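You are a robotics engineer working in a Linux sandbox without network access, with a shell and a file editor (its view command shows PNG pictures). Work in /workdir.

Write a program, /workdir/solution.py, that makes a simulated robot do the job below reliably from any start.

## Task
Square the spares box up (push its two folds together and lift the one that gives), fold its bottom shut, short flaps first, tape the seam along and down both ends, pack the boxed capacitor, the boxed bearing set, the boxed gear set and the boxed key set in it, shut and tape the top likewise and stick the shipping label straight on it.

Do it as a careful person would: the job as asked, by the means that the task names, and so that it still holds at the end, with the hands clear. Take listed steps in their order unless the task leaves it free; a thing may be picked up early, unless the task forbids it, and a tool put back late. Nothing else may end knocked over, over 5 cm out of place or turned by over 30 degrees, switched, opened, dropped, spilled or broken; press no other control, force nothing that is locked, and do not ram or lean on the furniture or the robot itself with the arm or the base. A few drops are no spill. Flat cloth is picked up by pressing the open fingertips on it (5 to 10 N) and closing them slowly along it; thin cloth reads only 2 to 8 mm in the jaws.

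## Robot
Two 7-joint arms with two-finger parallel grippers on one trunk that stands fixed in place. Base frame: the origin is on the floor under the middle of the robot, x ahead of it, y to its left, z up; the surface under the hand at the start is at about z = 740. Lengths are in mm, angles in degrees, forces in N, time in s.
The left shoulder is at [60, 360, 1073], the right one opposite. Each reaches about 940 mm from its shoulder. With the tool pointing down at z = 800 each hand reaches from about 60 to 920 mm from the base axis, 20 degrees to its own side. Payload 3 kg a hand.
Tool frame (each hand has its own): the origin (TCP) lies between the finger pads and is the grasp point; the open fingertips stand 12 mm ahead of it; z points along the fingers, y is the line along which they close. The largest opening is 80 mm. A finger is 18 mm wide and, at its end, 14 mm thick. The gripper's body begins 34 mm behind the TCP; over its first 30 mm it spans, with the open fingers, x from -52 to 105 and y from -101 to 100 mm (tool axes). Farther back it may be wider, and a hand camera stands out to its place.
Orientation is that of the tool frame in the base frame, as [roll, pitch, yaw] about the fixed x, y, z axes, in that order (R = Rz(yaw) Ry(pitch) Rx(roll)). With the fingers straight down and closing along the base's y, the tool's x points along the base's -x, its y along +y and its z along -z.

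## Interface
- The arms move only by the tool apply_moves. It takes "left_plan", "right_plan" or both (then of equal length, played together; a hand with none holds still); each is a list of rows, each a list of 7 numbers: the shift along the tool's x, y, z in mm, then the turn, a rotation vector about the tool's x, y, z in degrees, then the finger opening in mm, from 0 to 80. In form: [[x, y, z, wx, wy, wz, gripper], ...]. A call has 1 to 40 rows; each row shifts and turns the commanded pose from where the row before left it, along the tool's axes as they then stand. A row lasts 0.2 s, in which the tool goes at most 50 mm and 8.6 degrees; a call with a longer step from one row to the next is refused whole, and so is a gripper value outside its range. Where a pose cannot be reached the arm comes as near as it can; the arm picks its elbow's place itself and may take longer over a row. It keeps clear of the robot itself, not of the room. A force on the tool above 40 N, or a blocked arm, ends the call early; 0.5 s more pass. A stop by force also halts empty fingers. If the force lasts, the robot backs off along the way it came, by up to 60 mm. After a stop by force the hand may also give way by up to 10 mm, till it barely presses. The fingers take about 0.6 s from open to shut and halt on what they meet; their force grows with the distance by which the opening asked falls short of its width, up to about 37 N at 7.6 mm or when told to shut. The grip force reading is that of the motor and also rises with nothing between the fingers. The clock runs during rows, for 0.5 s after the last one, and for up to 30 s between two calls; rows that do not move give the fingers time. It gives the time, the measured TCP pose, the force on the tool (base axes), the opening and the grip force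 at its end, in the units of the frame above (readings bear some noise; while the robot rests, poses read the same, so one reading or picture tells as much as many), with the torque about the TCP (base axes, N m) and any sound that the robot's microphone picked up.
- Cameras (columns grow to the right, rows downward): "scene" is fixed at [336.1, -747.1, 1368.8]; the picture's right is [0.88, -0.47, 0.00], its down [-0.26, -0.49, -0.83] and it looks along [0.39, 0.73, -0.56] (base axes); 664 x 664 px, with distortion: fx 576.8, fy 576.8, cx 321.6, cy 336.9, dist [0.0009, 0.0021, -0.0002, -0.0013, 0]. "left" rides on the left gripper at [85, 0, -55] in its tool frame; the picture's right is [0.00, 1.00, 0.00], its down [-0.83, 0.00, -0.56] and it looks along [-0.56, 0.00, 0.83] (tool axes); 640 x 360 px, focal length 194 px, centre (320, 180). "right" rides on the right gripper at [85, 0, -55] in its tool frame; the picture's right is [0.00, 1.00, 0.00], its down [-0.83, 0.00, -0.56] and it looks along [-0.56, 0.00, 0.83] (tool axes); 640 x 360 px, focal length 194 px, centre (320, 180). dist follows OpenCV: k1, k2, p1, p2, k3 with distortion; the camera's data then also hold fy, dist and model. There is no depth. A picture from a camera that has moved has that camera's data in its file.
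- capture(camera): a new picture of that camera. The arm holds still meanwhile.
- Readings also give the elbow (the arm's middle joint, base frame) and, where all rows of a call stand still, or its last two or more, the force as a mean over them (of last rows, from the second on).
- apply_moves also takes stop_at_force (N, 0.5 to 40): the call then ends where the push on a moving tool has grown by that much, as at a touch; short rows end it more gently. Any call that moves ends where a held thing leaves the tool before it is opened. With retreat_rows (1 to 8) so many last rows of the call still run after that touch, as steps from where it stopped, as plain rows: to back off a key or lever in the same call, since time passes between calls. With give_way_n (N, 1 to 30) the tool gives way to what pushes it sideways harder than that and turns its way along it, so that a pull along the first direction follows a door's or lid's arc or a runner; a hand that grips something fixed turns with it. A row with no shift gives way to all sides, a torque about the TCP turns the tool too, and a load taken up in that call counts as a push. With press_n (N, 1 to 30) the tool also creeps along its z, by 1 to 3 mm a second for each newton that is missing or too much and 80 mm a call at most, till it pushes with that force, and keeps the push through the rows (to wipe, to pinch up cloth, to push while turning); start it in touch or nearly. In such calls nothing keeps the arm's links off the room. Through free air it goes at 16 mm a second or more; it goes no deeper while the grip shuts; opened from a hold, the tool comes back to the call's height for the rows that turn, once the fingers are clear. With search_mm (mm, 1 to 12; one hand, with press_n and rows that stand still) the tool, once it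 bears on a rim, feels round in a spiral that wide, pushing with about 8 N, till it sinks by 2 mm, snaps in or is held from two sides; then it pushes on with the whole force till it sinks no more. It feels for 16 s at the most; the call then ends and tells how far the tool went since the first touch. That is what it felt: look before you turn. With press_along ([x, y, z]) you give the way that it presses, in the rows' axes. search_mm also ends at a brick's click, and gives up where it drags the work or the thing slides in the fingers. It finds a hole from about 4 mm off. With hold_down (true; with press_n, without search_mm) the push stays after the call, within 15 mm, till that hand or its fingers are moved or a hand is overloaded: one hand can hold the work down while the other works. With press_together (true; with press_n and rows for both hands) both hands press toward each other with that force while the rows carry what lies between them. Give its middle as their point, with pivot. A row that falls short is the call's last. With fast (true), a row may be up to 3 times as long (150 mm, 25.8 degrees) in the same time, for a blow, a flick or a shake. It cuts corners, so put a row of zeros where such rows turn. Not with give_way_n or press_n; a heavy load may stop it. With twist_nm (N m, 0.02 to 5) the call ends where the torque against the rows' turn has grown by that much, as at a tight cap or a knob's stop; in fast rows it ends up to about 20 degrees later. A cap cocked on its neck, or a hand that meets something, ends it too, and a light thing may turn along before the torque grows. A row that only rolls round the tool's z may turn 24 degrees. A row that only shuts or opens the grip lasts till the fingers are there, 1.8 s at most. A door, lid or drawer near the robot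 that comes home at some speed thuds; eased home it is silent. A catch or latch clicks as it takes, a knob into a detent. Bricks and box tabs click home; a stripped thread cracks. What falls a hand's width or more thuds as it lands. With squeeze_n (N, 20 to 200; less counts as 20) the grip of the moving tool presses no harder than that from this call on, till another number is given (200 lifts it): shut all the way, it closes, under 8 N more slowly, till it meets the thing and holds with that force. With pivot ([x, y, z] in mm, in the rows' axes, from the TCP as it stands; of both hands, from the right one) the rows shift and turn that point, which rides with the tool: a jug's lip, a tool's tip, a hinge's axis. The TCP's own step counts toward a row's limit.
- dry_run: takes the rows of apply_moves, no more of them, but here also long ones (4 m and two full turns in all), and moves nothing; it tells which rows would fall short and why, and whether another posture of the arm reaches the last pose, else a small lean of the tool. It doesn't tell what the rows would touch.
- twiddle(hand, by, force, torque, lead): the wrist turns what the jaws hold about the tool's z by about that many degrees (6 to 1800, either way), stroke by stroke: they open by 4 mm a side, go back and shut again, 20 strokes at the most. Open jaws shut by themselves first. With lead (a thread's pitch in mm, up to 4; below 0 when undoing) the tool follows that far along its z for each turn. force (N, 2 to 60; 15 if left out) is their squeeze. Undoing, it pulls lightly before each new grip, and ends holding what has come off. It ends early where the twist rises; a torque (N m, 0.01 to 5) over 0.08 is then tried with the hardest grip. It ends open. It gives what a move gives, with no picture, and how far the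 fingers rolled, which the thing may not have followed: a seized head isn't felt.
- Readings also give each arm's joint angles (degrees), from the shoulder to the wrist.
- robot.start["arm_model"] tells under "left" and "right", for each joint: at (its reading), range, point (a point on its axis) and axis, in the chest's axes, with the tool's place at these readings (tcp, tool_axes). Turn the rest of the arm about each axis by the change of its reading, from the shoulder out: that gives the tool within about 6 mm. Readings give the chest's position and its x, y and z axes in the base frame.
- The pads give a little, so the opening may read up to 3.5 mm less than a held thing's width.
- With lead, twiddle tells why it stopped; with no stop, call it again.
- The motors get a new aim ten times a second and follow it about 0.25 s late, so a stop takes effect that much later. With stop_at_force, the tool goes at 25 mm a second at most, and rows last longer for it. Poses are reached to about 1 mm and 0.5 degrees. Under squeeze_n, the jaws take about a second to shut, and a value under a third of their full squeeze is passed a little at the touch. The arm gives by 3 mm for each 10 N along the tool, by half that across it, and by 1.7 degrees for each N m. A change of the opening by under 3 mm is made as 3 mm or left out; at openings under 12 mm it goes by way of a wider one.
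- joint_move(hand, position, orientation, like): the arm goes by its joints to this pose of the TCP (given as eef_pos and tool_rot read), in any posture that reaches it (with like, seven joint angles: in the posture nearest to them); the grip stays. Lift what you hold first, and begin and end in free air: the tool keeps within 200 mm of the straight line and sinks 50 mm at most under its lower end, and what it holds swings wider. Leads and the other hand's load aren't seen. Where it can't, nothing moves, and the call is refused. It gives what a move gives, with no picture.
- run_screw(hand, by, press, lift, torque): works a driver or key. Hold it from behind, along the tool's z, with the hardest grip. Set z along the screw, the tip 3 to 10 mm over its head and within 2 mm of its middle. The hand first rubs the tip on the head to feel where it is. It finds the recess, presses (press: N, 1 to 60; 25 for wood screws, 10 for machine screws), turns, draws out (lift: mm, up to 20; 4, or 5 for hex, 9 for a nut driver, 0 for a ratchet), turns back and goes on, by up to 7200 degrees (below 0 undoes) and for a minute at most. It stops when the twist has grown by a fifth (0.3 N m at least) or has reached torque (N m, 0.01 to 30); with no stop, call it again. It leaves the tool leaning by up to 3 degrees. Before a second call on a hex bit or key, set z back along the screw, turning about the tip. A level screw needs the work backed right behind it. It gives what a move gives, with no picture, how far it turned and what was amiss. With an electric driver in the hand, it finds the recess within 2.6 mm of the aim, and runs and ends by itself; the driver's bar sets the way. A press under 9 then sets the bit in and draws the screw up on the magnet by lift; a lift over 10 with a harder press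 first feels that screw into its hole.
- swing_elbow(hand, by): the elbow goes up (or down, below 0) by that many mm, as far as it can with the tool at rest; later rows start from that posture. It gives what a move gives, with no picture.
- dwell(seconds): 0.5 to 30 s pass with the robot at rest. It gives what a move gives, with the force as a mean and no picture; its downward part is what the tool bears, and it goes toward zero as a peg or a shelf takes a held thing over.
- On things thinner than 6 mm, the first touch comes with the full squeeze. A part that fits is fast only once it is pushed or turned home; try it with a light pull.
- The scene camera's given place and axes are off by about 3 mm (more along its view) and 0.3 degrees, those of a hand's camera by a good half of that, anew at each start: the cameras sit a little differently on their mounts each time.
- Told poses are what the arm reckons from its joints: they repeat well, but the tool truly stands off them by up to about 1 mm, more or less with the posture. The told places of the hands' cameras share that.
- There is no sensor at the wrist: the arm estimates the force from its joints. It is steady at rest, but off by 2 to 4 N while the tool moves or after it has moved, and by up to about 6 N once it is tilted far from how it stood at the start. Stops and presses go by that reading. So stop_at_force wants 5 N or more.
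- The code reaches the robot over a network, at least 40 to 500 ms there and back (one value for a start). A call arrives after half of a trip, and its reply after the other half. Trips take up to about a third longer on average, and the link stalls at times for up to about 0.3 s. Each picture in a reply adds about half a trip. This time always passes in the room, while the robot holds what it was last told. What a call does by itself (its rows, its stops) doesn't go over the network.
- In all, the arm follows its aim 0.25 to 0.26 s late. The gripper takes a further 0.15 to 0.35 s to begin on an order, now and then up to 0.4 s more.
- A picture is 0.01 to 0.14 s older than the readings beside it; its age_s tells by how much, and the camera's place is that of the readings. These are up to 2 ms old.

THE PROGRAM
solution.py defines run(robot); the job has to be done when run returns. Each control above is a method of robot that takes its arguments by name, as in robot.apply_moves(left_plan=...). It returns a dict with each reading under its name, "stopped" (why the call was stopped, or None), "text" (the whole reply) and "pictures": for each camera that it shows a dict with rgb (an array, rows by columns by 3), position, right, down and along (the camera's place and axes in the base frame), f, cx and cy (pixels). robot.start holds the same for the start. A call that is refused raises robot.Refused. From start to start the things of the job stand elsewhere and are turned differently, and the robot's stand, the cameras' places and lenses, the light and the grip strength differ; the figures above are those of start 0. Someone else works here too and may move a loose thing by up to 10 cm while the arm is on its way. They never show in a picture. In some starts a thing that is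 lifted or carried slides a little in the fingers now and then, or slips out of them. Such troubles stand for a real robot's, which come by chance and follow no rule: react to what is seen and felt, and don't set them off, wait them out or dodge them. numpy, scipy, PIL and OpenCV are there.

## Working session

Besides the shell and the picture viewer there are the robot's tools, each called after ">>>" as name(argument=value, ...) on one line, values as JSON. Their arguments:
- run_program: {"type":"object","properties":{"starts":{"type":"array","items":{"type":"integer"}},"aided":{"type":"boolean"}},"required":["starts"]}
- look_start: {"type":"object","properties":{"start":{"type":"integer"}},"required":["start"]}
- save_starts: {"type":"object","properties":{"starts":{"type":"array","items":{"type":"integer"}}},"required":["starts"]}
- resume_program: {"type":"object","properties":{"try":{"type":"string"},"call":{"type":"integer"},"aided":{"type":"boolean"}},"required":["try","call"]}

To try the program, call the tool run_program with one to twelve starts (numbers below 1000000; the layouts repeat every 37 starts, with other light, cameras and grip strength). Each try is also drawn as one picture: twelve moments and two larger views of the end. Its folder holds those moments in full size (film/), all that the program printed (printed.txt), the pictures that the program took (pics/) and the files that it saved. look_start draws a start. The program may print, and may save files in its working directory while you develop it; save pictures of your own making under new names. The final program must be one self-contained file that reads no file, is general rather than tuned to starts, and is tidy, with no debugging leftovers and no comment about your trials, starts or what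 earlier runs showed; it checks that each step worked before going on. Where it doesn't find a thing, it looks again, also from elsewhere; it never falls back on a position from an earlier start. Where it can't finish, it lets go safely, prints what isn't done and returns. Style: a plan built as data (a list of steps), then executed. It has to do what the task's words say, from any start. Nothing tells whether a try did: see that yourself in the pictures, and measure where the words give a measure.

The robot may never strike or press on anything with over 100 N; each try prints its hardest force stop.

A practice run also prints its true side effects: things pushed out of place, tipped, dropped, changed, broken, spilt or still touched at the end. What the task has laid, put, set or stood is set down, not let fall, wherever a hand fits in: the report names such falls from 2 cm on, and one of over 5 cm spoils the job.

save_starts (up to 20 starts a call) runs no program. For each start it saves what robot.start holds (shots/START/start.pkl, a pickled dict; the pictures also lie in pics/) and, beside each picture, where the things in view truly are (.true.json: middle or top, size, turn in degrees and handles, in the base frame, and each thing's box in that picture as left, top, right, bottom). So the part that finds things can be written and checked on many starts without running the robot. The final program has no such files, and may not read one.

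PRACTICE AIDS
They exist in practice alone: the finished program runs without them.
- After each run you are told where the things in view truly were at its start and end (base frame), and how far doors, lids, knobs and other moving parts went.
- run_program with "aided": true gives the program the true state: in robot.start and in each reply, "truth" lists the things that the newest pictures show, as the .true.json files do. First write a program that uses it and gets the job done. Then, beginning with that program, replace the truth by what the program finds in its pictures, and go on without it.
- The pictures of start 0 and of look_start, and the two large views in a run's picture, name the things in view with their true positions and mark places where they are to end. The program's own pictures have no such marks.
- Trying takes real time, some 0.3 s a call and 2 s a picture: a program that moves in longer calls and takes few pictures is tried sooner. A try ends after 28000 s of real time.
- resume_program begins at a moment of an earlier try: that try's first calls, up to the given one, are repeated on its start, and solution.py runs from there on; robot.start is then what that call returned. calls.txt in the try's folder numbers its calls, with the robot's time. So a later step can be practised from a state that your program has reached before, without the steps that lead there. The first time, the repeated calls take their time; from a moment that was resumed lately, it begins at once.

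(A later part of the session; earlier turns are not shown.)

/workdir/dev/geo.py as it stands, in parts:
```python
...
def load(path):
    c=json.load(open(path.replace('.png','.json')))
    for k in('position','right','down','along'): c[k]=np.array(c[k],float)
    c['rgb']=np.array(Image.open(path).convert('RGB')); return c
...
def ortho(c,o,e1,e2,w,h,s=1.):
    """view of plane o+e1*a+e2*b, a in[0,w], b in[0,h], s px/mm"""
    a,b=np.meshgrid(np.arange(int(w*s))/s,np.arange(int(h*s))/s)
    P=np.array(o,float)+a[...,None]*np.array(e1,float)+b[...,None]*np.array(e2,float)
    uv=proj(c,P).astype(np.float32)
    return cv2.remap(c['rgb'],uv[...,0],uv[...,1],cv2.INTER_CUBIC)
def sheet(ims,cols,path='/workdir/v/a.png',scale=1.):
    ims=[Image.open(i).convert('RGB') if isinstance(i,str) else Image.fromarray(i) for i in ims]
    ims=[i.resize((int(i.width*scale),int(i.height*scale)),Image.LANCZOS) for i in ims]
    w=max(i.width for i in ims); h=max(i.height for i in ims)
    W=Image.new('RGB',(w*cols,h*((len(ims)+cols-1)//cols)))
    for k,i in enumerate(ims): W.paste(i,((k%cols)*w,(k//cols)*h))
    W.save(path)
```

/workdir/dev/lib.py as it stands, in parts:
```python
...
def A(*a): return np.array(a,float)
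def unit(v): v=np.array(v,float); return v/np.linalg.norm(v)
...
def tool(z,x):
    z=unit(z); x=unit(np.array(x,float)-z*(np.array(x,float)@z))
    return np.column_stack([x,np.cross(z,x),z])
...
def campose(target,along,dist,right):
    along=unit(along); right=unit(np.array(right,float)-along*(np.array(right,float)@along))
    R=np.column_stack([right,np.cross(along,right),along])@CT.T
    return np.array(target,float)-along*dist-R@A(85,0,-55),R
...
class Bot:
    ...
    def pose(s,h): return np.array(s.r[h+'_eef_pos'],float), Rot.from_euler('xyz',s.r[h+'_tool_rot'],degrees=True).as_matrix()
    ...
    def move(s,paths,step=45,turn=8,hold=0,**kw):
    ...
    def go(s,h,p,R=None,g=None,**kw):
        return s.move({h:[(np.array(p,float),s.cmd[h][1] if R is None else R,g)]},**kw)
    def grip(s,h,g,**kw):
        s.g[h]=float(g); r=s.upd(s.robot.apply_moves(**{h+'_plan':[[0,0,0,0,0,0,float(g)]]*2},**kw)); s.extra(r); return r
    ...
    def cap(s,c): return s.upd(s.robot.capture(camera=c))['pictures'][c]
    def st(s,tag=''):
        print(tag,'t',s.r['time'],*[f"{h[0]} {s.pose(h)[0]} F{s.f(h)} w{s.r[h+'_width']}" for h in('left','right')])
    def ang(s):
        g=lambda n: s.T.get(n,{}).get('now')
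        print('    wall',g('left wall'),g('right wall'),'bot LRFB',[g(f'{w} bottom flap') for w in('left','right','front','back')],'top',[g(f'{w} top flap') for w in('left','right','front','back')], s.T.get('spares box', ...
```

>>> resume_program(try="009_start4", call=18, aided=true)

```text
start 4: the program ran to its end; ended at 63 s after 15 calls; force stops 0; side effects: none; picture: runs/010_start4/film.png
truly, at the start (base frame, mm): spares box middle [537.0, 22.0, 742.0], turned -87.0 degrees; boxed capacitor middle [654.0, 286.0, 767.0], turned 37.0 degrees; spares box inside top [492.0, 19.0, 818.0], turned -87.0 degrees; boxed bearing set middle [736.0, 347.0, 766.0], turned 42.0 degrees; boxed gear set middle [589.0, 368.0, 769.0], turned 32.0 degrees; boxed key set middle [665.0, 437.0, 765.0], turned 48.0 degrees; shipping label middle [817.0, -300.0, 815.0], turned -72.0 degrees; spares box back bottom flap middle [456.0, -133.0, 751.0], turned to 0.0 degrees (shut 90.0, open 0.0); spares box back wall middle [545.0, -128.0, 751.0], turned to 178.0 degrees (shut 90.0, open 0.0); spares box front bottom flap middle [448.0, 17.0, 742.0], turned to 0.0 degrees (shut 90.0, open 0.0); spares box left bottom flap middle [450.0, 52.0, 748.0], turned to 0.0 degrees (shut 90.0, open 0.0); spares box left wall middle [535.0, 57.0, 748.0], turned to 2.0 degrees (shut 90.0, open 0.0); spares box right bottom flap middle [462.0, -168.0, 744.0], turned to -0.0 degrees (shut 90.0, open 0.0); spares box right wall middle [547.0, -163.0, 744.0], turned to 2.0 degrees (shut 90.0, open 0.0); spares box back top flap middle [633.0, -123.0, 751.0], turned to 0.0 degrees (shut 90.0, open 0.0); spares box front top flap middle [626.0, 26.0, 742.0], turned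 to 0.0 degrees (shut 90.0, open 0.0)
truly, at the end (base frame, mm): spares box middle [550.0, 63.0, 742.0], turned -81.0 degrees; boxed capacitor middle [654.0, 286.0, 767.0], turned 37.0 degrees; spares box inside top [505.0, 56.0, 818.0], turned -81.0 degrees; boxed bearing set middle [736.0, 347.0, 766.0], turned 42.0 degrees; boxed gear set middle [589.0, 368.0, 769.0], turned 32.0 degrees; boxed key set middle [665.0, 437.0, 765.0], turned 48.0 degrees; shipping label middle [817.0, -300.0, 815.0], turned -72.0 degrees; spares box left top flap middle [627.0, 117.0, 771.0], turned to 0.1 degrees (shut 90.0, open 0.0); spares box left wall middle [543.0, 103.0, 771.0], turned to 20.1 degrees (shut 90.0, open 0.0); spares box front top flap middle [637.0, 78.0, 742.0], turned to 0.0 degrees (shut 90.0, open 0.0); spares box right wall middle [579.0, -115.0, 768.0], turned to 20.1 degrees (shut 90.0, open 0.0); spares box right top flap middle [663.0, -101.0, 768.0], turned to 0.1 degrees (shut 90.0, open 0.0); spares box back wall middle [572.0, -76.0, 797.0], turned to 159.9 degrees (shut 90.0, open 0.0); spares box left bottom flap middle [459.0, 89.0, 771.0], turned to 0.1 degrees (shut 90.0, open 0.0); spares box back top flap middle [660.0, -61.0, 797.0], turned to 0.0 degrees (shut 90.0, open 0.0); spares box back bottom flap middle [485.0, -90.0, 797.0], turned to 0.0 degrees (shut 90.0, open 0.0)
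truly, parts that move: spares box back bottom flap turns from 90 (shut) to 0 (open) degrees: 0 at the start, 0 to 0 on the way, 0 at the end; spares box back wall turns from 90 (shut) to 0 (open) degrees: 178 at the start, 60 to 178 on the way, 159.9 at the end; spares box front bottom flap turns from 90 (shut) to 0 (open) degrees: 0 at the start, 0 to 0 on the way, 0 at the end; spares box left bottom flap turns from 90 (shut) to 0 (open) degrees: 0 at the start, 0 to 0.1 on the way, 0.1 at the end; spares box left wall turns from 90 (shut) to 0 (open) degrees: 2 at the start, 2 to 120 on the way, 20.1 at the end; spares box right bottom flap turns from 90 (shut) to 0 (open) degrees: -0 at the start, -0 to -0 on the way, 0 at the end; spares box right wall turns from 90 (shut) to 0 (open) degrees: 2 at the start, 2 to 120 on the way, 20.1 at the end; spares box back top flap turns from 90 (shut) to 0 (open) degrees: 0 at the start, 0 to 0 on the way, 0 at the end
turned t 40.5 l [604.6 101.2 899.8] F[-0.1 -0.1 -0.3] w0.0 r [ 617.2 -179.4  899.8] F[ 0.5  2.1 -1.2] w0.0
[11.3, 25.5, 18.3, 138.4, -163.9, 75.8, 78.2] [21.4, 22.7, 3.0, 140.8, -157.7, 74.9, 82.9]
    wall 25.3 25.3 bot LRFB [0.1, -0.0, None, 0.0] top [0.1, 0.1, 0.0, 0.0] [549.0, 62.0, 755.0] -80.0 7
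 t 43.0 l [604.8 101.  866.8] F[-0.8 -1.9 -0.9] w0.0 r [ 616.8 -179.5  866.7] F[-0.2  1.8  0.4] w0.0
    wall 8.3 8.3 bot LRFB [0.1, 0.0, None, 0.0] top [0.1, 0.1, 0.0, 0.0] [550.0, 63.0, 747.0] -81.0 3
15 t 45.3 l [604.3 116.9 866.8] F[-0.6 -0.5 -0.7] w0.0 r [ 617.6 -194.5  867.1] F[-0.8  1.8 -0.4] w0.0
    wall 8.9 8.9 bot LRFB [0.1, 0.0, None, 0.0] top [0.1, 0.1, 0.0, 0.0] [550.0, 63.0, 747.0] -81.0 3
30 t 47.3 l [603.6 131.3 866.9] F[ 0.2 -1.1  0.1] w0.0 r [ 618.3 -209.5  866.9] F[-0.9  1.9  0.2] w0.0
    wall 9.6 9.6 bot LRFB [0.1, 0.0, None, 0.0] top [0.1, 0.1, 0.0, 0.0] [550.0, 63.0, 745.0] -81.0 2
45 t 49.2 l [603.4 146.2 866.7] F[ 0.  -0.3 -0.5] w0.0 r [ 619.4 -224.7  866.6] F[-1.4  1.5  0.1] w0.0
    wall 20.1 20.1 bot LRFB [0.1, 0.0, None, 0.0] top [0.1, 0.1, 0.0, 0.0] [550.0, 63.0, 742.0] -81.0 0
60 t 51.2 l [602.1 161.2 866. ] F[ 0.4 -2.  -0.1] w0.0 r [ 620.4 -239.5  866.8] F[-0.2  3.  -0.5] w0.0
    wall 20.1 20.1 bot LRFB [0.1, 0.0, None, 0.0] top [0.1, 0.1, 0.0, 0.0] [550.0, 63.0, 742.0] -81.0 0
    wall 20.1 20.1 bot LRFB [0.1, 0.0, None, 0.0] top [0.1, 0.1, 0.0, 0.0] [550.0, 63.0, 742.0] -81.0 0
```

```bash
cd /workdir
cat > solution.py <<'E'
import sys; sys.path.insert(0,'/workdir/dev')
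from lib import *
def run(robot):
    b=Bot(robot)
    t=b.T['spares box']; a=np.radians(t['yaw']); u=A(np.cos(a),np.sin(a),0); c=A(*t['centre'][:2],740); v=np.cross(Z,u)
    PA=c-u*110; PB=c+u*110; PC=PB+u*150
    def fin(side,al,corner,back=3):
        d=u*side
        zz=-Z*np.cos(np.radians(al))-d*np.sin(np.radians(al)); R=tool(zz,d)
        inn=unit(-d-zz*(-d@zz))
        return corner+zz*(back-12)-inn*9,R,0
    def rep(tag): b.st(tag); b.cap('right'); b.ang()
    def state(th,w,push):
        T=np.radians(th); L=np.sqrt(220**2+150**2+66000*np.cos(T)); gam=np.arcsin(220*np.sin(T)/L)
        ps=np.interp(w,[0,1,2],[0,gam,T])
        B=PB+Z*(3.5+2*min(w,2-w))
        C=B+150*(u*np.cos(ps)+Z*np.sin(ps)); Aa=B+220*(-u*np.cos(T-ps)+Z*np.sin(T-ps))
        e=unit(C-Aa); out=3.5*min(1.41,1/max(.1,np.cos(T/2)))*np.sin(T/2)*1.4
        al=np.clip((th-60)*.5,0,36)
        return fin(-1,al,Aa+e*(push-out)+Z*1),fin(1,np.clip((th-90)*.3,0,10),C-e*(push-out)+Z*1)
    def seq(S,**k):
        P=[state(*s) for s in S]; b.move({'left':[p[0] for p in P],'right':[p[1] for p in P]},hold=2,**k)
    b.move({'left':[fin(-1,0,PA-u*8+Z*z) for z in (120,4.5)],'right':[fin(1,0,PC+u*8+Z*z) for z in(120,4.5)]},hold=2)
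    seq([(0,0,7)],step=3)
    seq([(th,0,8) for th in range(2,17,2)],step=6)
    seq([(th,min(1,(th-16)/30),np.interp(th,[16,50],[8,3])) for th in range(18,131,4)],step=12); rep(130)
    robot.dwell(seconds=5)
    seq([(th,np.interp(th,[40,90],[2,1]),3) for th in range(126,39,-4)],step=15); rep(42)
    seq([(th,2,0) for th in range(38,13,-4)],step=15); rep(14)
    b.move({h:[(b.cmd[h][0]+u*s*20,b.cmd[h][1]),(b.cmd[h][0]+u*s*20+Z*200,b.cmd[h][1])] for h,s in(('left',-1),('right',1))}); rep('free')
    b.cap('left'); b.ang()
    f=b.T['back bottom flap']; print(f)
    d=-v; edge=A(*f['pivot'])+d*77
    e=np.radians(42); zz=-d*np.cos(e)-Z*np.sin(e); R=tool(zz,u)
    p=edge+zz*3
    b.move({'left':[(b.cmd['left'][0]+Y*150,tool(-Z,-X))],'right':[(p-zz*60+Z*80,R,30)]})
    b.move({'right':[(p-zz*60,R,30),(p-zz*25,R,30),(p,R,30)]},step=20); rep('at')
    b.grip('right',0); rep('gripped')
    R2=tool(-Z,u); p2=A(600,-20,740+254-15+25)
    b.move({'right':[(p+Z*60,R),((p+p2)/2+Z*70,tool(zz-Z,u)),(p2,R2)]},step=20,turn=4); rep('hang'); b.cap('scene'); b.cap('left'); b.ang()
E
```

```text
(no output)
```

>>> run_program(starts=[4], aided=true)

```text
start 4: the program ran to its end; ended at 49 s after 22 calls; force stops 1, the hardest at 40 N; side effects: order box back bottom is still touched; picture: runs/011_start4/film.png
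truly, at the start (base frame, mm): spares box middle [537.0, 22.0, 742.0], turned -87.0 degrees; boxed capacitor middle [654.0, 286.0, 767.0], turned 37.0 degrees; spares box inside top [492.0, 19.0, 818.0], turned -87.0 degrees; boxed bearing set middle [736.0, 347.0, 766.0], turned 42.0 degrees; boxed gear set middle [589.0, 368.0, 769.0], turned 32.0 degrees; boxed key set middle [665.0, 437.0, 765.0], turned 48.0 degrees; shipping label middle [817.0, -300.0, 815.0], turned -72.0 degrees; spares box back bottom flap middle [456.0, -133.0, 751.0], turned to 0.0 degrees (shut 90.0, open 0.0); spares box back wall middle [545.0, -128.0, 751.0], turned to 178.0 degrees (shut 90.0, open 0.0); spares box front bottom flap middle [448.0, 17.0, 742.0], turned to 0.0 degrees (shut 90.0, open 0.0); spares box left bottom flap middle [450.0, 52.0, 748.0], turned to 0.0 degrees (shut 90.0, open 0.0); spares box left wall middle [535.0, 57.0, 748.0], turned to 2.0 degrees (shut 90.0, open 0.0); spares box right bottom flap middle [462.0, -168.0, 744.0], turned to -0.0 degrees (shut 90.0, open 0.0); spares box right wall middle [547.0, -163.0, 744.0], turned to 2.0 degrees (shut 90.0, open 0.0); spares box back top flap middle [633.0, -123.0, 751.0], turned to 0.0 degrees (shut 90.0, open 0.0); spares box front top flap middle [626.0, 26.0, 742.0], turned to 0.0 degrees (shut 90.0, open 0.0)
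truly, at the end (base frame, mm): spares box middle [463.0, 40.0, 867.0], turned -87.0 degrees; boxed capacitor middle [654.0, 286.0, 767.0], turned 37.0 degrees; spares box inside top [536.0, 44.0, 916.0], turned -87.0 degrees; boxed bearing set middle [736.0, 347.0, 766.0], turned 42.0 degrees; boxed gear set middle [589.0, 368.0, 769.0], turned 32.0 degrees; boxed key set middle [665.0, 437.0, 765.0], turned 48.0 degrees; shipping label middle [817.0, -300.0, 815.0], turned -72.0 degrees; spares box back bottom flap middle [599.0, -21.0, 964.0], turned to -2.0 degrees (shut 90.0, open 0.0); spares box right bottom flap middle [533.0, -102.0, 955.0], turned to -0.0 degrees (shut 90.0, open 0.0); spares box back wall middle [603.0, -20.0, 875.0], turned to 117.1 degrees (shut 90.0, open 0.0); spares box front bottom flap middle [458.0, 40.0, 955.0], turned to 1.3 degrees (shut 90.0, open 0.0); spares box left bottom flap middle [522.0, 121.0, 956.0], turned to -0.0 degrees (shut 90.0, open 0.0); spares box right wall middle [539.0, -102.0, 871.0], turned to 62.9 degrees (shut 90.0, open 0.0); spares box left wall middle [528.0, 121.0, 871.0], turned to 62.9 degrees (shut 90.0, open 0.0); spares box back top flap middle [609.0, -20.0, 787.0], turned to 0.0 degrees (shut 90.0, open 0.0); spares box right top flap middle [544.0, -101.0, 786.0], turned to 0.1 degrees (shut 90.0, open 0.0)
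truly, parts that move: spares box back bottom flap turns from 90 (shut) to 0 (open) degrees: 0 at the start, -10 to 0.8 on the way, -2 at the end; spares box back wall turns from 90 (shut) to 0 (open) degrees: 178 at the start, 50.5 to 178 on the way, 117.1 at the end; spares box front bottom flap turns from 90 (shut) to 0 (open) degrees: 0 at the start, 0 to 1.3 on the way, 1.3 at the end; spares box left bottom flap turns from 90 (shut) to 0 (open) degrees: 0 at the start, 0 to 0 on the way, -0 at the end; spares box left wall turns from 90 (shut) to 0 (open) degrees: 2 at the start, 2 to 129.5 on the way, 62.9 at the end; spares box right bottom flap turns from 90 (shut) to 0 (open) degrees: -0 at the start, -0 to -0 on the way, -0 at the end; spares box right wall turns from 90 (shut) to 0 (open) degrees: 2 at the start, 2 to 129.5 on the way, 62.9 at the end; spares box back top flap turns from 90 (shut) to 0 (open) degrees: 0 at the start, 0 to 0 on the way, 0 at the end
  >> stopped in row 17 (right hand): the force on the tool passed its limit at 40 N (the readings are from after the stop); the commanded pose is now the measured one
130 t 18.1 l [534.3  88.7 898.6] F[ 0.8  2.5 -0.4] w0.0 r [ 543.4 -109.4  903.5] F[-1.6 -1.  -2.4] w0.0
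    wall 129.5 129.5 bot LRFB [-0.0, -0.0, 0.0, -0.0] top [-0.0, 0.0, 0.0, -0.0] [538.0, -5.0, 818.0] -87.0 44
42 t 29.8 l [530.6 139.4 755.9] F[1.6 0.  0.8] w0.0 r [ 548.2 -208.8  852.8] F[-0.8  2.3  0. ] w0.0
    wall 52.1 52.1 bot LRFB [-0.0, -0.0, 0.0, -0.0] top [0.0, 0.0, 0.0, -0.0] [537.0, 18.0, 742.0] -87.0 0
14 t 32.7 l [530.2 141.1 753. ] F[ 1.4 -1.   1.2] w0.0 r [ 550.3 -243.   790.1] F[-1.4  2.1 -0.2] w0.0
    wall 36.0 36.0 bot LRFB [-0.0, -0.0, 0.0, -0.0] top [0.0, 0.0, 0.0, -0.0] [536.0, 21.0, 742.0] -87.0 0
free t 35.0 l [530.1 161.  954. ] F[ 0.9 -0.5  1.2] w0.0 r [ 551.  -263.6  990. ] F[-0.5  0.6 -0.5] w0.0
    wall 50.9 50.9 bot LRFB [-0.0, -0.0, 0.0, -0.0] top [0.0, 0.0, 0.0, -0.0] [536.0, 21.0, 742.0] -87.0 0
    wall 50.9 50.9 bot LRFB [-0.0, -0.0, 0.0, -0.0] top [0.0, 0.0, 0.0, -0.0] [536.0, 21.0, 742.0] -87.0 0
{'name': 'spares box back bottom flap', 'centre': [453.0, -78.0, 862.0], 'handles': [[425.0, -116.0, 862.0]], 'moves': 'turns', 'axis': [0.06, -1.0, 0.0], 'pivot': [491.0, -76.0, 862.0], 'now': -0.0, 'shut_open': [90.0, 0.0]}
at t 41.1 l [529.2 310.7 954.2] F[ 0.2 -0.4  1.1] w0.0 r [415.5 -80.4 859.4] F[ 0.   0.4 -0.5] w30.1
    wall 50.5 50.5 bot LRFB [-0.0, -0.0, 0.0, 0.8] top [0.0, 0.0, 0.0, -0.0] [537.0, 21.0, 742.0] -87.0 0
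gripped t 43.0 l [529.2 310.7 954.1] F[ 0.4 -0.4  1.1] w0.0 r [415.7 -80.7 860.1] F[ 0.8 -0.3  0.6] w7.3
    wall 37.3 37.3 bot LRFB [-0.0, -0.0, 1.3, -10.0] top [0.0, 0.0, 0.0, 0.0] [537.0, 37.0, 744.0] -90.0 2
hang t 47.3 l [529.3 310.6 954.3] F[-0.4  0.   1.9] w0.0 r [ 598.   -20.2 1004. ] F[ 0.3  0.  -1.6] w2.8
    wall 62.9 62.9 bot LRFB [-0.0, -0.0, 1.3, -2.0] top [0.0, 0.1, 0.0, 0.0] [463.0, 40.0, 866.0] -87.0 86
    wall 62.9 62.9 bot LRFB [-0.0, -0.0, 1.3, -2.0] top [-1.4, 0.1, 0.0, 0.0] [463.0, 40.0, 866.0] -87.0 86
```

```bash
cd /workdir
cat runs/011_start4/calls.txt | tr '\n' ';'; ls runs/011_start4/pics/*.png | tail -4; python3 - <<'E'
import sys,glob; sys.path.insert(0,'/workdir/dev')
from geo import *
f=sorted(glob.glob('/workdir/runs/011_start4/pics/*.png'))
sheet([f[-2],f[-1]],2)
E
```

```text
1 4.0 s apply_moves;2 6.3 s apply_moves;3 10.7 s apply_moves;4 18.1 s apply_moves;5 18.4 s capture;6 24.2 s dwell;7 29.8 s apply_moves;8 30.0 s capture;9 32.7 s apply_moves;10 32.9 s capture;11 35.0 s apply_moves;12 35.3 s capture;13 35.6 s capture;14 38.7 s apply_moves;15 41.1 s apply_moves;16 41.3 s capture;17 43.0 s apply_moves;18 43.2 s capture;19 47.3 s apply_moves;20 47.6 s capture;21 47.9 s capture;22 48.4 s capture;runs/011_start4/pics/024_right.png
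runs/011_start4/pics/027_right.png
runs/011_start4/pics/028_scene.png
runs/011_start4/pics/029_left.png
```

View /workdir/v/a.png

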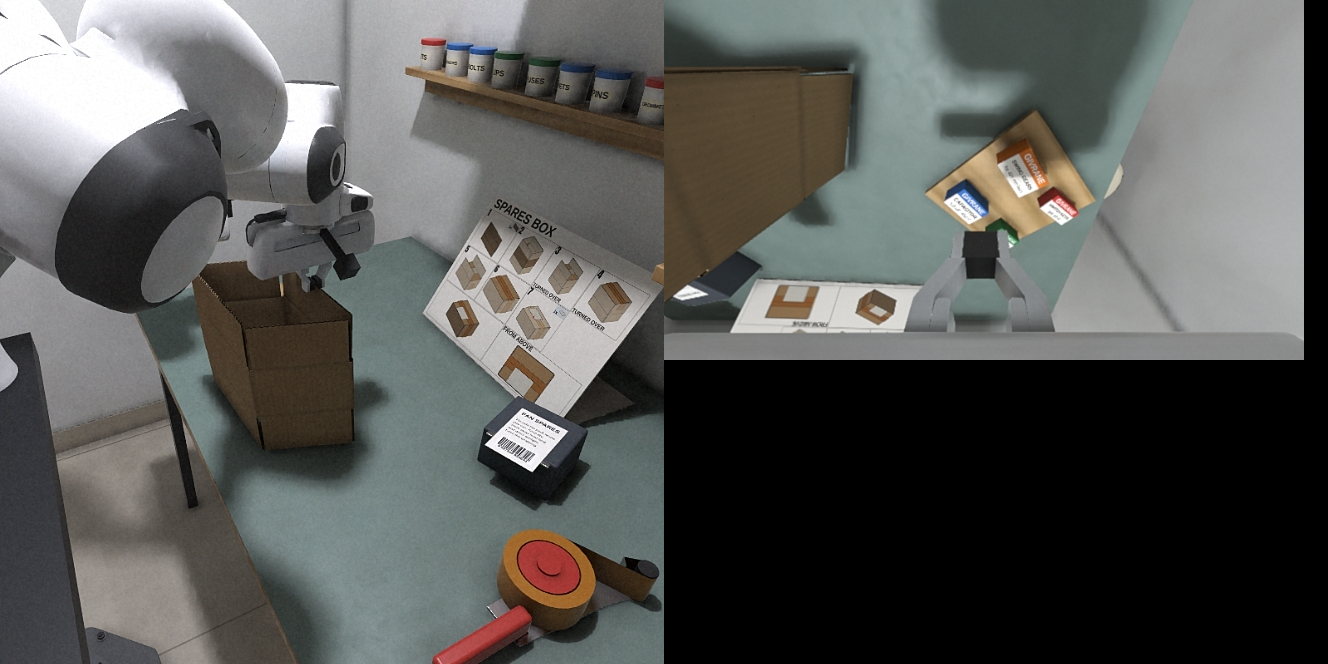

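```bash
cd /workdir
cat > solution.py <<'E'
import sys; sys.path.insert(0,'/workdir/dev')
from lib import *
def run(robot):
    b=Bot(robot)
    def rep(tag,c='right'): b.st(tag); b.cap(c); b.ang()
    a=np.radians(-87); u=A(np.cos(a),np.sin(a),0); d=-np.cross(Z,u)
    edge=A(491,-76,862)+d*77-u*92
    e=np.radians(14); zz=-d*np.cos(e)-Z*np.sin(e); R=tool(zz,-u)
    p=edge+zz*6
    b.move({'right':[(b.cmd['right'][0]-Y*50,tool(-Z,-Y))],'left':[(p-zz*50+Z*80,R,30)]}); print(b.r['left_joint angles'])
    b.move({'left':[(p-zz*50,R,30),(p-zz*25,R,30),(p,R,30)]},step=15); rep('at'); print(b.r['left_joint angles'])
    b.grip('left',0); rep('gripped')
    R2=tool(-Z,Y); p2=A(620,60,740+254.6-6+8)
    b.move({'left':[(p+Z*60,R),((p+p2)/2+Z*70,tool(zz-Z,-u)),(p2,R2)]},step=20,turn=5); rep('hang')
    print(b.T['front bottom flap'],b.T['back bottom flap'])
    def front(th): 
        T=np.radians(th); return p2+A(-150*np.sin(T)-3.5,150*np.cos(T)-184,0)
    RR=tool(-Z,-Y)
    th0=b.T['left wall']['now']
    b.move({'right':[(front(th0)+Z*50,RR,40)]}); b.move({'right':[(front(th0)-Z*3,RR,40)]},step=12); rep('at2'); b.grip('right',0); rep('g2')
    cur=th0
    for mx in (90,145,160,170):
        b.move({'right':[(front(th)-Z*3,RR) for th in np.linspace(cur,mx,10)[1:]]},step=15,hold=3); rep(mx)
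        back=mx*.55
        b.move({'right':[(front(th)-Z*3,RR) for th in np.linspace(mx,back,10)[1:]]},step=15,hold=2)
        b.grip('right',80); robot.dwell(seconds=2); rep('rest'); cur=b.T['left wall']['now']
        b.go('right',front(cur)-Z*3,RR); b.grip('right',0)
E
```

```text
(no output)
```

>>> resume_program(try="011_start4", call=13, aided=true)

```text
start 4: the program ran to its end; ended at 123 s after 44 calls; force stops 1, the hardest at 40 N; side effects: order box back bottom is still touched; order box front bottom is still touched; picture: runs/012_start4/film.png
truly, at the start (base frame, mm): spares box middle [537.0, 22.0, 742.0], turned -87.0 degrees; boxed capacitor middle [654.0, 286.0, 767.0], turned 37.0 degrees; spares box inside top [492.0, 19.0, 818.0], turned -87.0 degrees; boxed bearing set middle [736.0, 347.0, 766.0], turned 42.0 degrees; boxed gear set middle [589.0, 368.0, 769.0], turned 32.0 degrees; boxed key set middle [665.0, 437.0, 765.0], turned 48.0 degrees; shipping label middle [817.0, -300.0, 815.0], turned -72.0 degrees; spares box back bottom flap middle [456.0, -133.0, 751.0], turned to 0.0 degrees (shut 90.0, open 0.0); spares box back wall middle [545.0, -128.0, 751.0], turned to 178.0 degrees (shut 90.0, open 0.0); spares box front bottom flap middle [448.0, 17.0, 742.0], turned to 0.0 degrees (shut 90.0, open 0.0); spares box left bottom flap middle [450.0, 52.0, 748.0], turned to 0.0 degrees (shut 90.0, open 0.0); spares box left wall middle [535.0, 57.0, 748.0], turned to 2.0 degrees (shut 90.0, open 0.0); spares box right bottom flap middle [462.0, -168.0, 744.0], turned to -0.0 degrees (shut 90.0, open 0.0); spares box right wall middle [547.0, -163.0, 744.0], turned to 2.0 degrees (shut 90.0,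 open 0.0); spares box back top flap middle [633.0, -123.0, 751.0], turned to 0.0 degrees (shut 90.0, open 0.0); spares box front top flap middle [626.0, 26.0, 742.0], turned to 0.0 degrees (shut 90.0, open 0.0)
truly, at the end (base frame, mm): spares box middle [467.0, -39.0, 868.0], turned -90.0 degrees; boxed capacitor middle [654.0, 286.0, 767.0], turned 37.0 degrees; spares box inside top [543.0, -40.0, 914.0], turned -90.0 degrees; shipping label middle [817.0, -300.0, 815.0], turned -72.0 degrees; spares box left bottom flap middle [542.0, 76.0, 957.0], turned to -1.5 degrees (shut 90.0, open 0.0); spares box right bottom flap middle [543.0, -150.0, 953.0], turned to -1.5 degrees (shut 90.0, open 0.0); spares box front bottom flap middle [466.0, -40.0, 957.0], turned to 0.7 degrees (shut 90.0, open 0.0); spares box back bottom flap middle [620.0, -34.0, 960.0], turned to -1.0 degrees (shut 90.0, open 0.0); spares box left wall middle [544.0, 76.0, 872.0], turned to 92.3 degrees (shut 90.0, open 0.0); spares box right wall middle [544.0, -148.0, 868.0], turned to 92.3 degrees (shut 90.0, open 0.0); spares box back wall middle [621.0, -33.0, 871.0], turned to 87.7 degrees (shut 90.0, open 0.0); spares box left top flap middle [546.0, 78.0, 787.0], turned to -1.3 degrees (shut 90.0, open 0.0); spares box right top flap middle [546.0, -146.0, 783.0], turned to 0.2 degrees (shut 90.0, open 0.0); spares box back top flap middle [623.0, -31.0, 783.0], turned to -0.0 degrees (shut 90.0, open 0.0); spares box front top flap middle [469.0, -37.0, 780.0], turned to 0.4 degrees (shut 90.0, open 0.0); picking board middle [658.0, 360.0, 746.0], turned 40.0 degrees
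truly, parts that move: spares box back bottom flap turns from 90 (shut) to 0 (open) degrees: 0 at the start, -9.2 to 0 on the way, -1 at the end; spares box back wall turns from 90 (shut) to 0 (open) degrees: 178 at the start, 45 to 178 on the way, 87.7 at the end; spares box front bottom flap turns from 90 (shut) to 0 (open) degrees: 0 at the start, -1.6 to 2.2 on the way, 0.7 at the end; spares box left bottom flap turns from 90 (shut) to 0 (open) degrees: 0 at the start, -4.7 to 0 on the way, -1.5 at the end; spares box left wall turns from 90 (shut) to 0 (open) degrees: 2 at the start, 2 to 135 on the way, 92.3 at the end; spares box right bottom flap turns from 90 (shut) to 0 (open) degrees: -0 at the start, -3.9 to -0 on the way, -1.5 at the end; spares box right wall turns from 90 (shut) to 0 (open) degrees: 2 at the start, 2 to 135 on the way, 92.3 at the end; spares box back top flap turns from 90 (shut) to 0 (open) degrees: 0 at the start, 0 to 0 on the way, -0 at the end
-68.0, 991.0]], 'moves': 'turns', 'axis': [0.0, -1.0, 0.0], 'pivot': [620.0, -32.0, 924.0], 'now': -1.9, 'shut_open': [90.0, 0.0]}
at2 t 52.8 l [619.2  60.1 996.2] F[ 0.4 -0.1  0.2] w2.8 r [483.6 -53.6 992.5] F[0.3 1.  0.2] w39.9
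    wall 62.3 62.3 bot LRFB [-0.0, -0.0, 0.2, -1.9] top [-1.3, 0.2, 1.4, -0.0] [486.0, 38.0, 868.0] -90.0 88
g2 t 54.9 l [619.2  60.1 996.1] F[ 0.5  0.1 -0.1] w2.8 r [483.5 -53.7 992.5] F[ 1.   0.5 -0.1] w2.8
    wall 62.2 62.2 bot LRFB [-0.0, -0.0, 1.9, -1.9] top [-1.3, 0.2, 1.4, -0.0] [486.0, 38.0, 868.0] -90.0 88
90 t 58.4 l [619.2  60.1 996.1] F[-0.2 -0.3  0.2] w2.8 r [ 465.8 -123.7  992.9] F[0.5 1.2 0.6] w2.8
    wall 89.9 89.9 bot LRFB [-0.0, -0.0, 1.6, -1.8] top [-1.3, 0.2, 1.4, -0.0] [468.0, -32.0, 868.0] -90.0 88
  OFF right [-16.5 -22.6  -1. ] 0.2 [20.8, 2.1, 15.4, 128.4, -1.1, 49.7, -53.2]
  >> right hand out of reach, approached as far as the arm can: row 7 (row 7: the arm would meet the other arm; short by 4.0 mm and 0.0 degrees)
rest t 62.9 l [619.2  60.1 996.1] F[ 0.3 -0.1 -0.2] w2.8 r [485.9 -49.4 992.6] F[-0.8 -0.5 -1.1] w79.8
    wall 61.9 61.9 bot LRFB [-0.0, -0.0, 1.4, -1.9] top [-1.3, 0.2, 1.4, -0.0] [486.0, 39.0, 868.0] -90.0 88
145 t 73.7 l [618.5  54.9 996.7] F[  0.1 -13.6  -1. ] w3.8 r [ 530.4 -242.6  993.8] F[-1.1 14.2  0.8] w3.5
    wall 135.0 135.0 bot LRFB [-2.5, -3.9, 1.5, -1.9] top [-1.3, 0.2, 1.4, -0.0] [526.0, -150.0, 868.0] -86.0 88
rest t 80.7 l [619.6  59.9 995.8] F[ 0.  -0.8 -1. ] w2.8 r [468.9 -97.2 993. ] F[-1.1  1.9  0. ] w80.1
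    wall 79.5 79.5 bot LRFB [-1.5, -1.5, 1.4, -1.6] top [-1.3, 0.2, 1.4, -0.0] [471.0, -4.0, 867.0] -90.0 88
160 t 91.7 l [617.6  51.  997.3] F[  1.4 -21.2  -1.4] w5.9 r [ 565.1 -256.8  994.1] F[-0.6 20.5  0.7] w5.6
    wall 135.0 135.0 bot LRFB [-3.2, -3.5, -0.7, -3.0] top [-1.3, 0.2, 1.4, -0.0] [551.0, -165.0, 869.0] -78.0 88
rest t 98.8 l [619.5  59.8 995.9] F[ 0.5 -1.4 -0.4] w2.8 r [ 466.5 -117.5  993.5] F[-0.1  1.1 -0.8] w79.4
    wall 86.9 86.9 bot LRFB [-1.5, -1.5, 1.1, -1.2] top [-1.3, 0.2, 1.4, -0.0] [468.0, -24.0, 868.0] -90.0 89
170 t 109.6 l [617.9  50.2 997.4] F[  2.9 -23.6  -1.1] w7.7 r [ 589.3 -261.   994.1] F[-3.7 24.1  0.3] w7.0
    wall 135.0 135.0 bot LRFB [-4.7, -2.6, -1.6, -2.9] top [-1.3, 0.2, 1.4, -0.0] [568.0, -171.0, 869.0] -74.0 89
rest t 116.9 l [619.5  59.9 995.9] F[ 1.3 -0.4 -0.4] w2.8 r [ 466.2 -132.   993.6] F[1.2 0.1 0. ] w80.1
    wall 92.3 92.3 bot LRFB [-1.5, -1.5, 0.9, -1.0] top [-1.3, 0.2, 1.4, -0.0] [467.0, -39.0, 868.0] -90.0 89
```

```bash
cd /workdir
cat > solution.py <<'E'
import sys; sys.path.insert(0,'/workdir/dev')
from lib import *
def run(robot):
    b=Bot(robot)
    def rep(tag,c='right'): b.st(tag); b.cap(c); b.ang()
    b.move({h:[(b.cmd[h][0]-Z*2,b.cmd[h][1]),(b.cmd[h][0]-Z*2,b.cmd[h][1],30)] for h in b.cmd},hold=4)
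    b.move({h:[(b.cmd[h][0]+Z*70,b.cmd[h][1])] for h in b.cmd}); rep('free')
    P=A(500,-170,1130)
    pl,RL=campose(P+Z*30,-Y,330,-X)
    pl,RL=campose(P+Z*30,-Y,300,X)
    b.move({'right':[(P,tool(-Z,-X),80)],'left':[(A(520,250,1130),tool(-Z,Y))]})
    RL=tool(unit(A(0,-.83,-.56)),Z)
    b.go('left',P+Z*30+Y*300-RL@A(85,0,-55),RL,80); print(b.r['left_joint angles'])
    b.cap('left'); print(b.pose('right'))
    b.go('right',P,tool(-Z,-Y)); b.cap('left')
    b.go('right',P,tool(-Z,Y),0); b.cap('left')
    b.go('right',P,tool(Y,-X),80); b.cap('left'); print(b.pose('right'))
E
```

```text
(no output)
```

>>> resume_program(try="012_start4", call=57, aided=true)

```text
start 4: the program ran to its end; ended at 150 s after 12 calls; force stops 0; side effects: none; picture: runs/013_start4/film.png
truly, at the start (base frame, mm): spares box middle [537.0, 22.0, 742.0], turned -87.0 degrees; boxed capacitor middle [654.0, 286.0, 767.0], turned 37.0 degrees; spares box inside top [492.0, 19.0, 818.0], turned -87.0 degrees; boxed bearing set middle [736.0, 347.0, 766.0], turned 42.0 degrees; boxed gear set middle [589.0, 368.0, 769.0], turned 32.0 degrees; boxed key set middle [665.0, 437.0, 765.0], turned 48.0 degrees; shipping label middle [817.0, -300.0, 815.0], turned -72.0 degrees; spares box back bottom flap middle [456.0, -133.0, 751.0], turned to 0.0 degrees (shut 90.0, open 0.0); spares box back wall middle [545.0, -128.0, 751.0], turned to 178.0 degrees (shut 90.0, open 0.0); spares box front bottom flap middle [448.0, 17.0, 742.0], turned to 0.0 degrees (shut 90.0, open 0.0); spares box left bottom flap middle [450.0, 52.0, 748.0], turned to 0.0 degrees (shut 90.0, open 0.0); spares box left wall middle [535.0, 57.0, 748.0], turned to 2.0 degrees (shut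 90.0, open 0.0); spares box right bottom flap middle [462.0, -168.0, 744.0], turned to -0.0 degrees (shut 90.0, open 0.0); spares box right wall middle [547.0, -163.0, 744.0], turned to 2.0 degrees (shut 90.0, open 0.0); spares box back top flap middle [633.0, -123.0, 751.0], turned to 0.0 degrees (shut 90.0, open 0.0); spares box front top flap middle [626.0, 26.0, 742.0], turned to 0.0 degrees (shut 90.0, open 0.0)
truly, at the end (base frame, mm): spares box middle [468.0, -37.0, 866.0], turned -89.0 degrees; spares box inside top [545.0, -36.0, 911.0], turned -89.0 degrees; shipping label middle [817.0, -300.0, 815.0], turned -72.0 degrees; spares box left bottom flap middle [544.0, 78.0, 951.0], turned to -1.4 degrees (shut 90.0, open 0.0); spares box right bottom flap middle [546.0, -147.0, 951.0], turned to -1.4 degrees (shut 90.0, open 0.0); spares box front bottom flap middle [469.0, -37.0, 955.0], turned to 0.2 degrees (shut 90.0, open 0.0); spares box left wall middle [544.0, 77.0, 866.0], turned to 91.2 degrees (shut 90.0, open 0.0); spares box back bottom flap middle [622.0, -32.0, 955.0], turned to -0.5 degrees (shut 90.0, open 0.0); spares box right wall middle [546.0, -146.0, 866.0], turned to 91.2 degrees (shut 90.0, open 0.0); spares box back wall middle [622.0, -32.0, 866.0], turned to 88.8 degrees (shut 90.0, open 0.0); spares box left top flap middle [544.0, 78.0, 782.0], turned to -1.3 degrees (shut 90.0, open 0.0); spares box front top flap middle [469.0, -37.0, 778.0], turned to 1.2 degrees (shut 90.0, open 0.0); spares box back top flap middle [622.0, -32.0, 778.0], turned to 0.0 degrees (shut 90.0, open 0.0); spares box right top flap middle [546.0, -146.0, 782.0], turned to 0.2 degrees (shut 90.0, open 0.0); picking board middle [658.0, 360.0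, 746.0], turned 40.0 degrees
truly, parts that move: spares box back bottom flap turns from 90 (shut) to 0 (open) degrees: 0 at the start, -9.2 to 0 on the way, -0.5 at the end; spares box back wall turns from 90 (shut) to 0 (open) degrees: 178 at the start, 45 to 178 on the way, 88.8 at the end; spares box front bottom flap turns from 90 (shut) to 0 (open) degrees: 0 at the start, -1.6 to 2.2 on the way, 0.2 at the end; spares box left bottom flap turns from 90 (shut) to 0 (open) degrees: 0 at the start, -4.7 to 0 on the way, -1.4 at the end; spares box left wall turns from 90 (shut) to 0 (open) degrees: 2 at the start, 2 to 135 on the way, 91.2 at the end; spares box right bottom flap turns from 90 (shut) to 0 (open) degrees: -0 at the start, -3.9 to -0 on the way, -1.4 at the end; spares box right wall turns from 90 (shut) to 0 (open) degrees: 2 at the start, 2 to 135 on the way, 91.2 at the end; spares box back top flap turns from 90 (shut) to 0 (open) degrees: 0 at the start, 0 to 0 on the way, 0 at the end
free t 126.6 l [ 619.6   59.6 1063.9] F[ 1.7 -0.1  0.4] w29.7 r [ 466.1 -129.1 1061.7] F[ 0.   1.1 -1.1] w29.7
    wall 91.2 91.2 bot LRFB [-1.4, -1.4, 0.2, -0.5] top [-1.3, 0.2, None, None] [468.0, -37.0, 866.0] -89.0 90
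[-18.3, -11.1, 29.4, 139.8, 72.7, 64.8, 57.6]
(array([ 499.7, -168.8, 1129.9]), array([[-1.,  0., -0.],
       [ 0.,  1., -0.],
       [ 0., -0., -1.]]))
(array([ 499.8, -169.6, 1130.6]), array([[-1., -0.,  0.],
       [ 0.,  0.,  1.],
       [-0.,  1.,  0.]]))
```

```bash
cd /workdir; python3 - <<'E'
import sys,glob; sys.path.insert(0,'/workdir/dev')
from geo import *
f=sorted(glob.glob('/workdir/runs/013_start4/pics/*_left.png'))[-4:]
print(f)
ims=[]
for p in f:
    c=load(p); im=ortho(c,[500+160,-169,1130+300],[-1,0,0],[0,0,-1],320,330,1.4).copy()
    for k in range(-150,151,50): cv2.line(im,(int((160+k)*1.4),0),(int((160+k)*1.4),999),(255,255,0),1)
    for k in range(0,331,50): cv2.line(im,(0,int(k*1.4)),(999,int(k*1.4)),(255,255,0),1)
    ims.append(im)
sheet(ims[:3],3)
E
```

```text
['/workdir/runs/013_start4/pics/086_left.png', '/workdir/runs/013_start4/pics/089_left.png', '/workdir/runs/013_start4/pics/091_left.png', '/workdir/runs/013_start4/pics/094_left.png']
```

View /workdir/v/a.png

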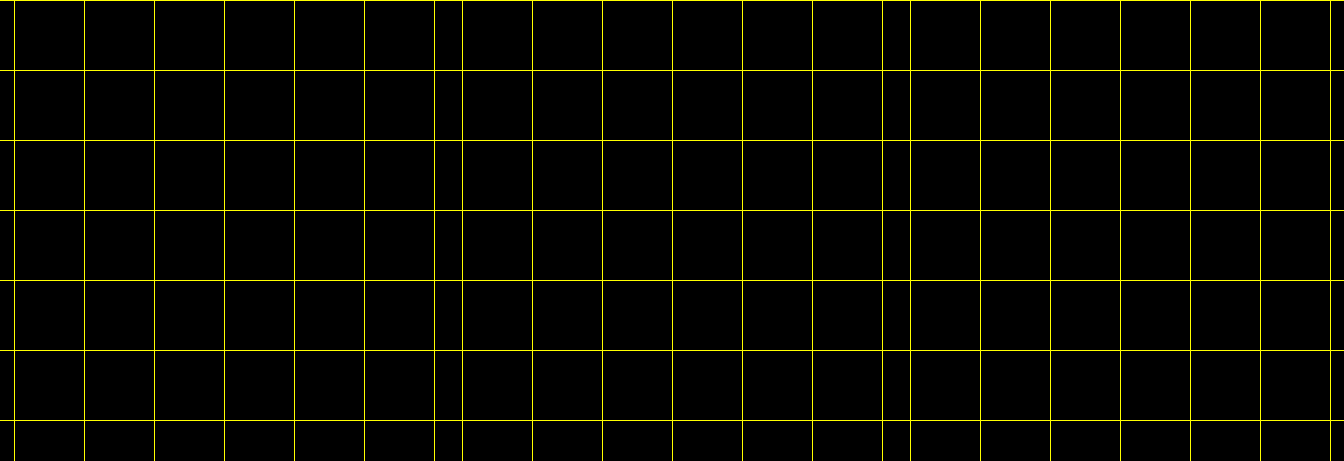

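```bash
cd /workdir; cat > solution.py <<'E'
import sys; sys.path.insert(0,'/workdir/dev')
from lib import *
def run(robot):
    b=Bot(robot)
    P=A(500,-190,1080)
    RL=tool(unit(A(0,-1,0)),Z)
    b.move({'left':[(A(520,250,1130),tool(-Z,Y),80)],'right':[(P,tool(-Z,-X),80)]})
    b.go('left',P+Z*40+Y*330-RL@A(85,0,-55),RL,80); print(b.r['left_joint angles'])
    b.go('right',P-Z*40,tool(-Z,-X),80)
    b.cap('left'); print(b.pose('right')[0])
    b.go('right',P-Z*40,tool(-Z,-Y)); b.cap('left')
    b.go('right',P-Z*40,tool(-Z,Y),0); b.cap('left')
    b.go('right',P+Z*20,tool(Y,Z),80); b.cap('left'); print(b.pose('right')[0])
E
cat runs/013_start4/calls.txt | tail -12 | tr '\n' ';'
```

```text
58 125.5 s apply_moves;59 126.6 s apply_moves;60 126.9 s capture;61 130.2 s apply_moves;62 135.5 s apply_moves;63 135.8 s capture;64 139.1 s apply_moves;65 139.3 s capture;66 144.9 s apply_moves;67 145.1 s capture;68 149.0 s apply_moves;69 149.3 s capture;
```

>>> resume_program(try="013_start4", call=60)

```text
start 4: the program ran to its end; ended at 150 s after 10 calls; force stops 0; side effects: none; picture: runs/014_start4/film.png
truly, at the start (base frame, mm): spares box middle [537.0, 22.0, 742.0], turned -87.0 degrees; boxed capacitor middle [654.0, 286.0, 767.0], turned 37.0 degrees; spares box inside top [492.0, 19.0, 818.0], turned -87.0 degrees; boxed bearing set middle [736.0, 347.0, 766.0], turned 42.0 degrees; boxed gear set middle [589.0, 368.0, 769.0], turned 32.0 degrees; boxed key set middle [665.0, 437.0, 765.0], turned 48.0 degrees; shipping label middle [817.0, -300.0, 815.0], turned -72.0 degrees; spares box back bottom flap middle [456.0, -133.0, 751.0], turned to 0.0 degrees (shut 90.0, open 0.0); spares box back wall middle [545.0, -128.0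, 751.0], turned to 178.0 degrees (shut 90.0, open 0.0); spares box front bottom flap middle [448.0, 17.0, 742.0], turned to 0.0 degrees (shut 90.0, open 0.0); spares box left bottom flap middle [450.0, 52.0, 748.0], turned to 0.0 degrees (shut 90.0, open 0.0); spares box left wall middle [535.0, 57.0, 748.0], turned to 2.0 degrees (shut 90.0, open 0.0); spares box right bottom flap middle [462.0, -168.0, 744.0], turned to -0.0 degrees (shut 90.0, open 0.0); spares box right wall middle [547.0, -163.0, 744.0], turned to 2.0 degrees (shut 90.0, open 0.0); spares box back top flap middle [633.0, -123.0, 751.0], turned to 0.0 degrees (shut 90.0, open 0.0); spares box front top flap middle [626.0, 26.0, 742.0], turned to 0.0 degrees (shut 90.0, open 0.0)
truly, at the end (base frame, mm): spares box middle [468.0, -37.0, 866.0], turned -89.0 degrees; spares box inside top [545.0, -36.0, 911.0], turned -89.0 degrees; boxed bearing set middle [736.0, 347.0, 766.0], turned 42.0 degrees; boxed key set middle [665.0, 437.0, 765.0], turned 48.0 degrees; shipping label middle [817.0, -300.0, 815.0], turned -72.0 degrees; spares box left bottom flap middle [544.0, 78.0, 951.0], turned to -1.4 degrees (shut 90.0, open 0.0); spares box front bottom flap middle [469.0, -37.0, 955.0], turned to 0.2 degrees (shut 90.0, open 0.0); spares box right bottom flap middle [546.0, -147.0, 951.0], turned to -1.4 degrees (shut 90.0, open 0.0); spares box left wall middle [544.0, 77.0, 866.0], turned to 91.2 degrees (shut 90.0, open 0.0); spares box back bottom flap middle [622.0, -32.0, 955.0], turned to -0.5 degrees (shut 90.0, open 0.0); spares box back wall middle [622.0, -32.0, 866.0], turned to 88.8 degrees (shut 90.0, open 0.0); spares box right wall middle [546.0, -146.0, 866.0], turned to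 91.2 degrees (shut 90.0, open 0.0); spares box left top flap middle [544.0, 78.0, 782.0], turned to -1.3 degrees (shut 90.0, open 0.0); spares box front top flap middle [469.0, -37.0, 778.0], turned to 1.2 degrees (shut 90.0, open 0.0); spares box back top flap middle [622.0, -32.0, 778.0], turned to 0.0 degrees (shut 90.0, open 0.0); spares box right top flap middle [546.0, -146.0, 782.0], turned to 0.2 degrees (shut 90.0, open 0.0)
truly, parts that move: spares box back bottom flap turns from 90 (shut) to 0 (open) degrees: 0 at the start, -1 to 0 on the way, -0.5 at the end; spares box back wall turns from 90 (shut) to 0 (open) degrees: 178 at the start, 87.7 to 178 on the way, 88.8 at the end; spares box front bottom flap turns from 90 (shut) to 0 (open) degrees: 0 at the start, 0 to 0.7 on the way, 0.2 at the end; spares box left bottom flap turns from 90 (shut) to 0 (open) degrees: 0 at the start, -1.5 to 0 on the way, -1.4 at the end; spares box left wall turns from 90 (shut) to 0 (open) degrees: 2 at the start, 2 to 92.3 on the way, 91.2 at the end; spares box right bottom flap turns from 90 (shut) to 0 (open) degrees: -0 at the start, -1.5 to -0 on the way, -1.4 at the end; spares box right wall turns from 90 (shut) to 0 (open) degrees: 2 at the start, 2 to 92.3 on the way, 91.2 at the end; spares box back top flap turns from 90 (shut) to 0 (open) degrees: 0 at the start, 0 to 0 on the way, 0 at the end
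[-13.5, 6.2, 23.7, 140.1, 97.0, 82.4, 33.3]
[ 500.4 -190.1 1040.6]
[ 499.9 -189.3 1099.7]
```

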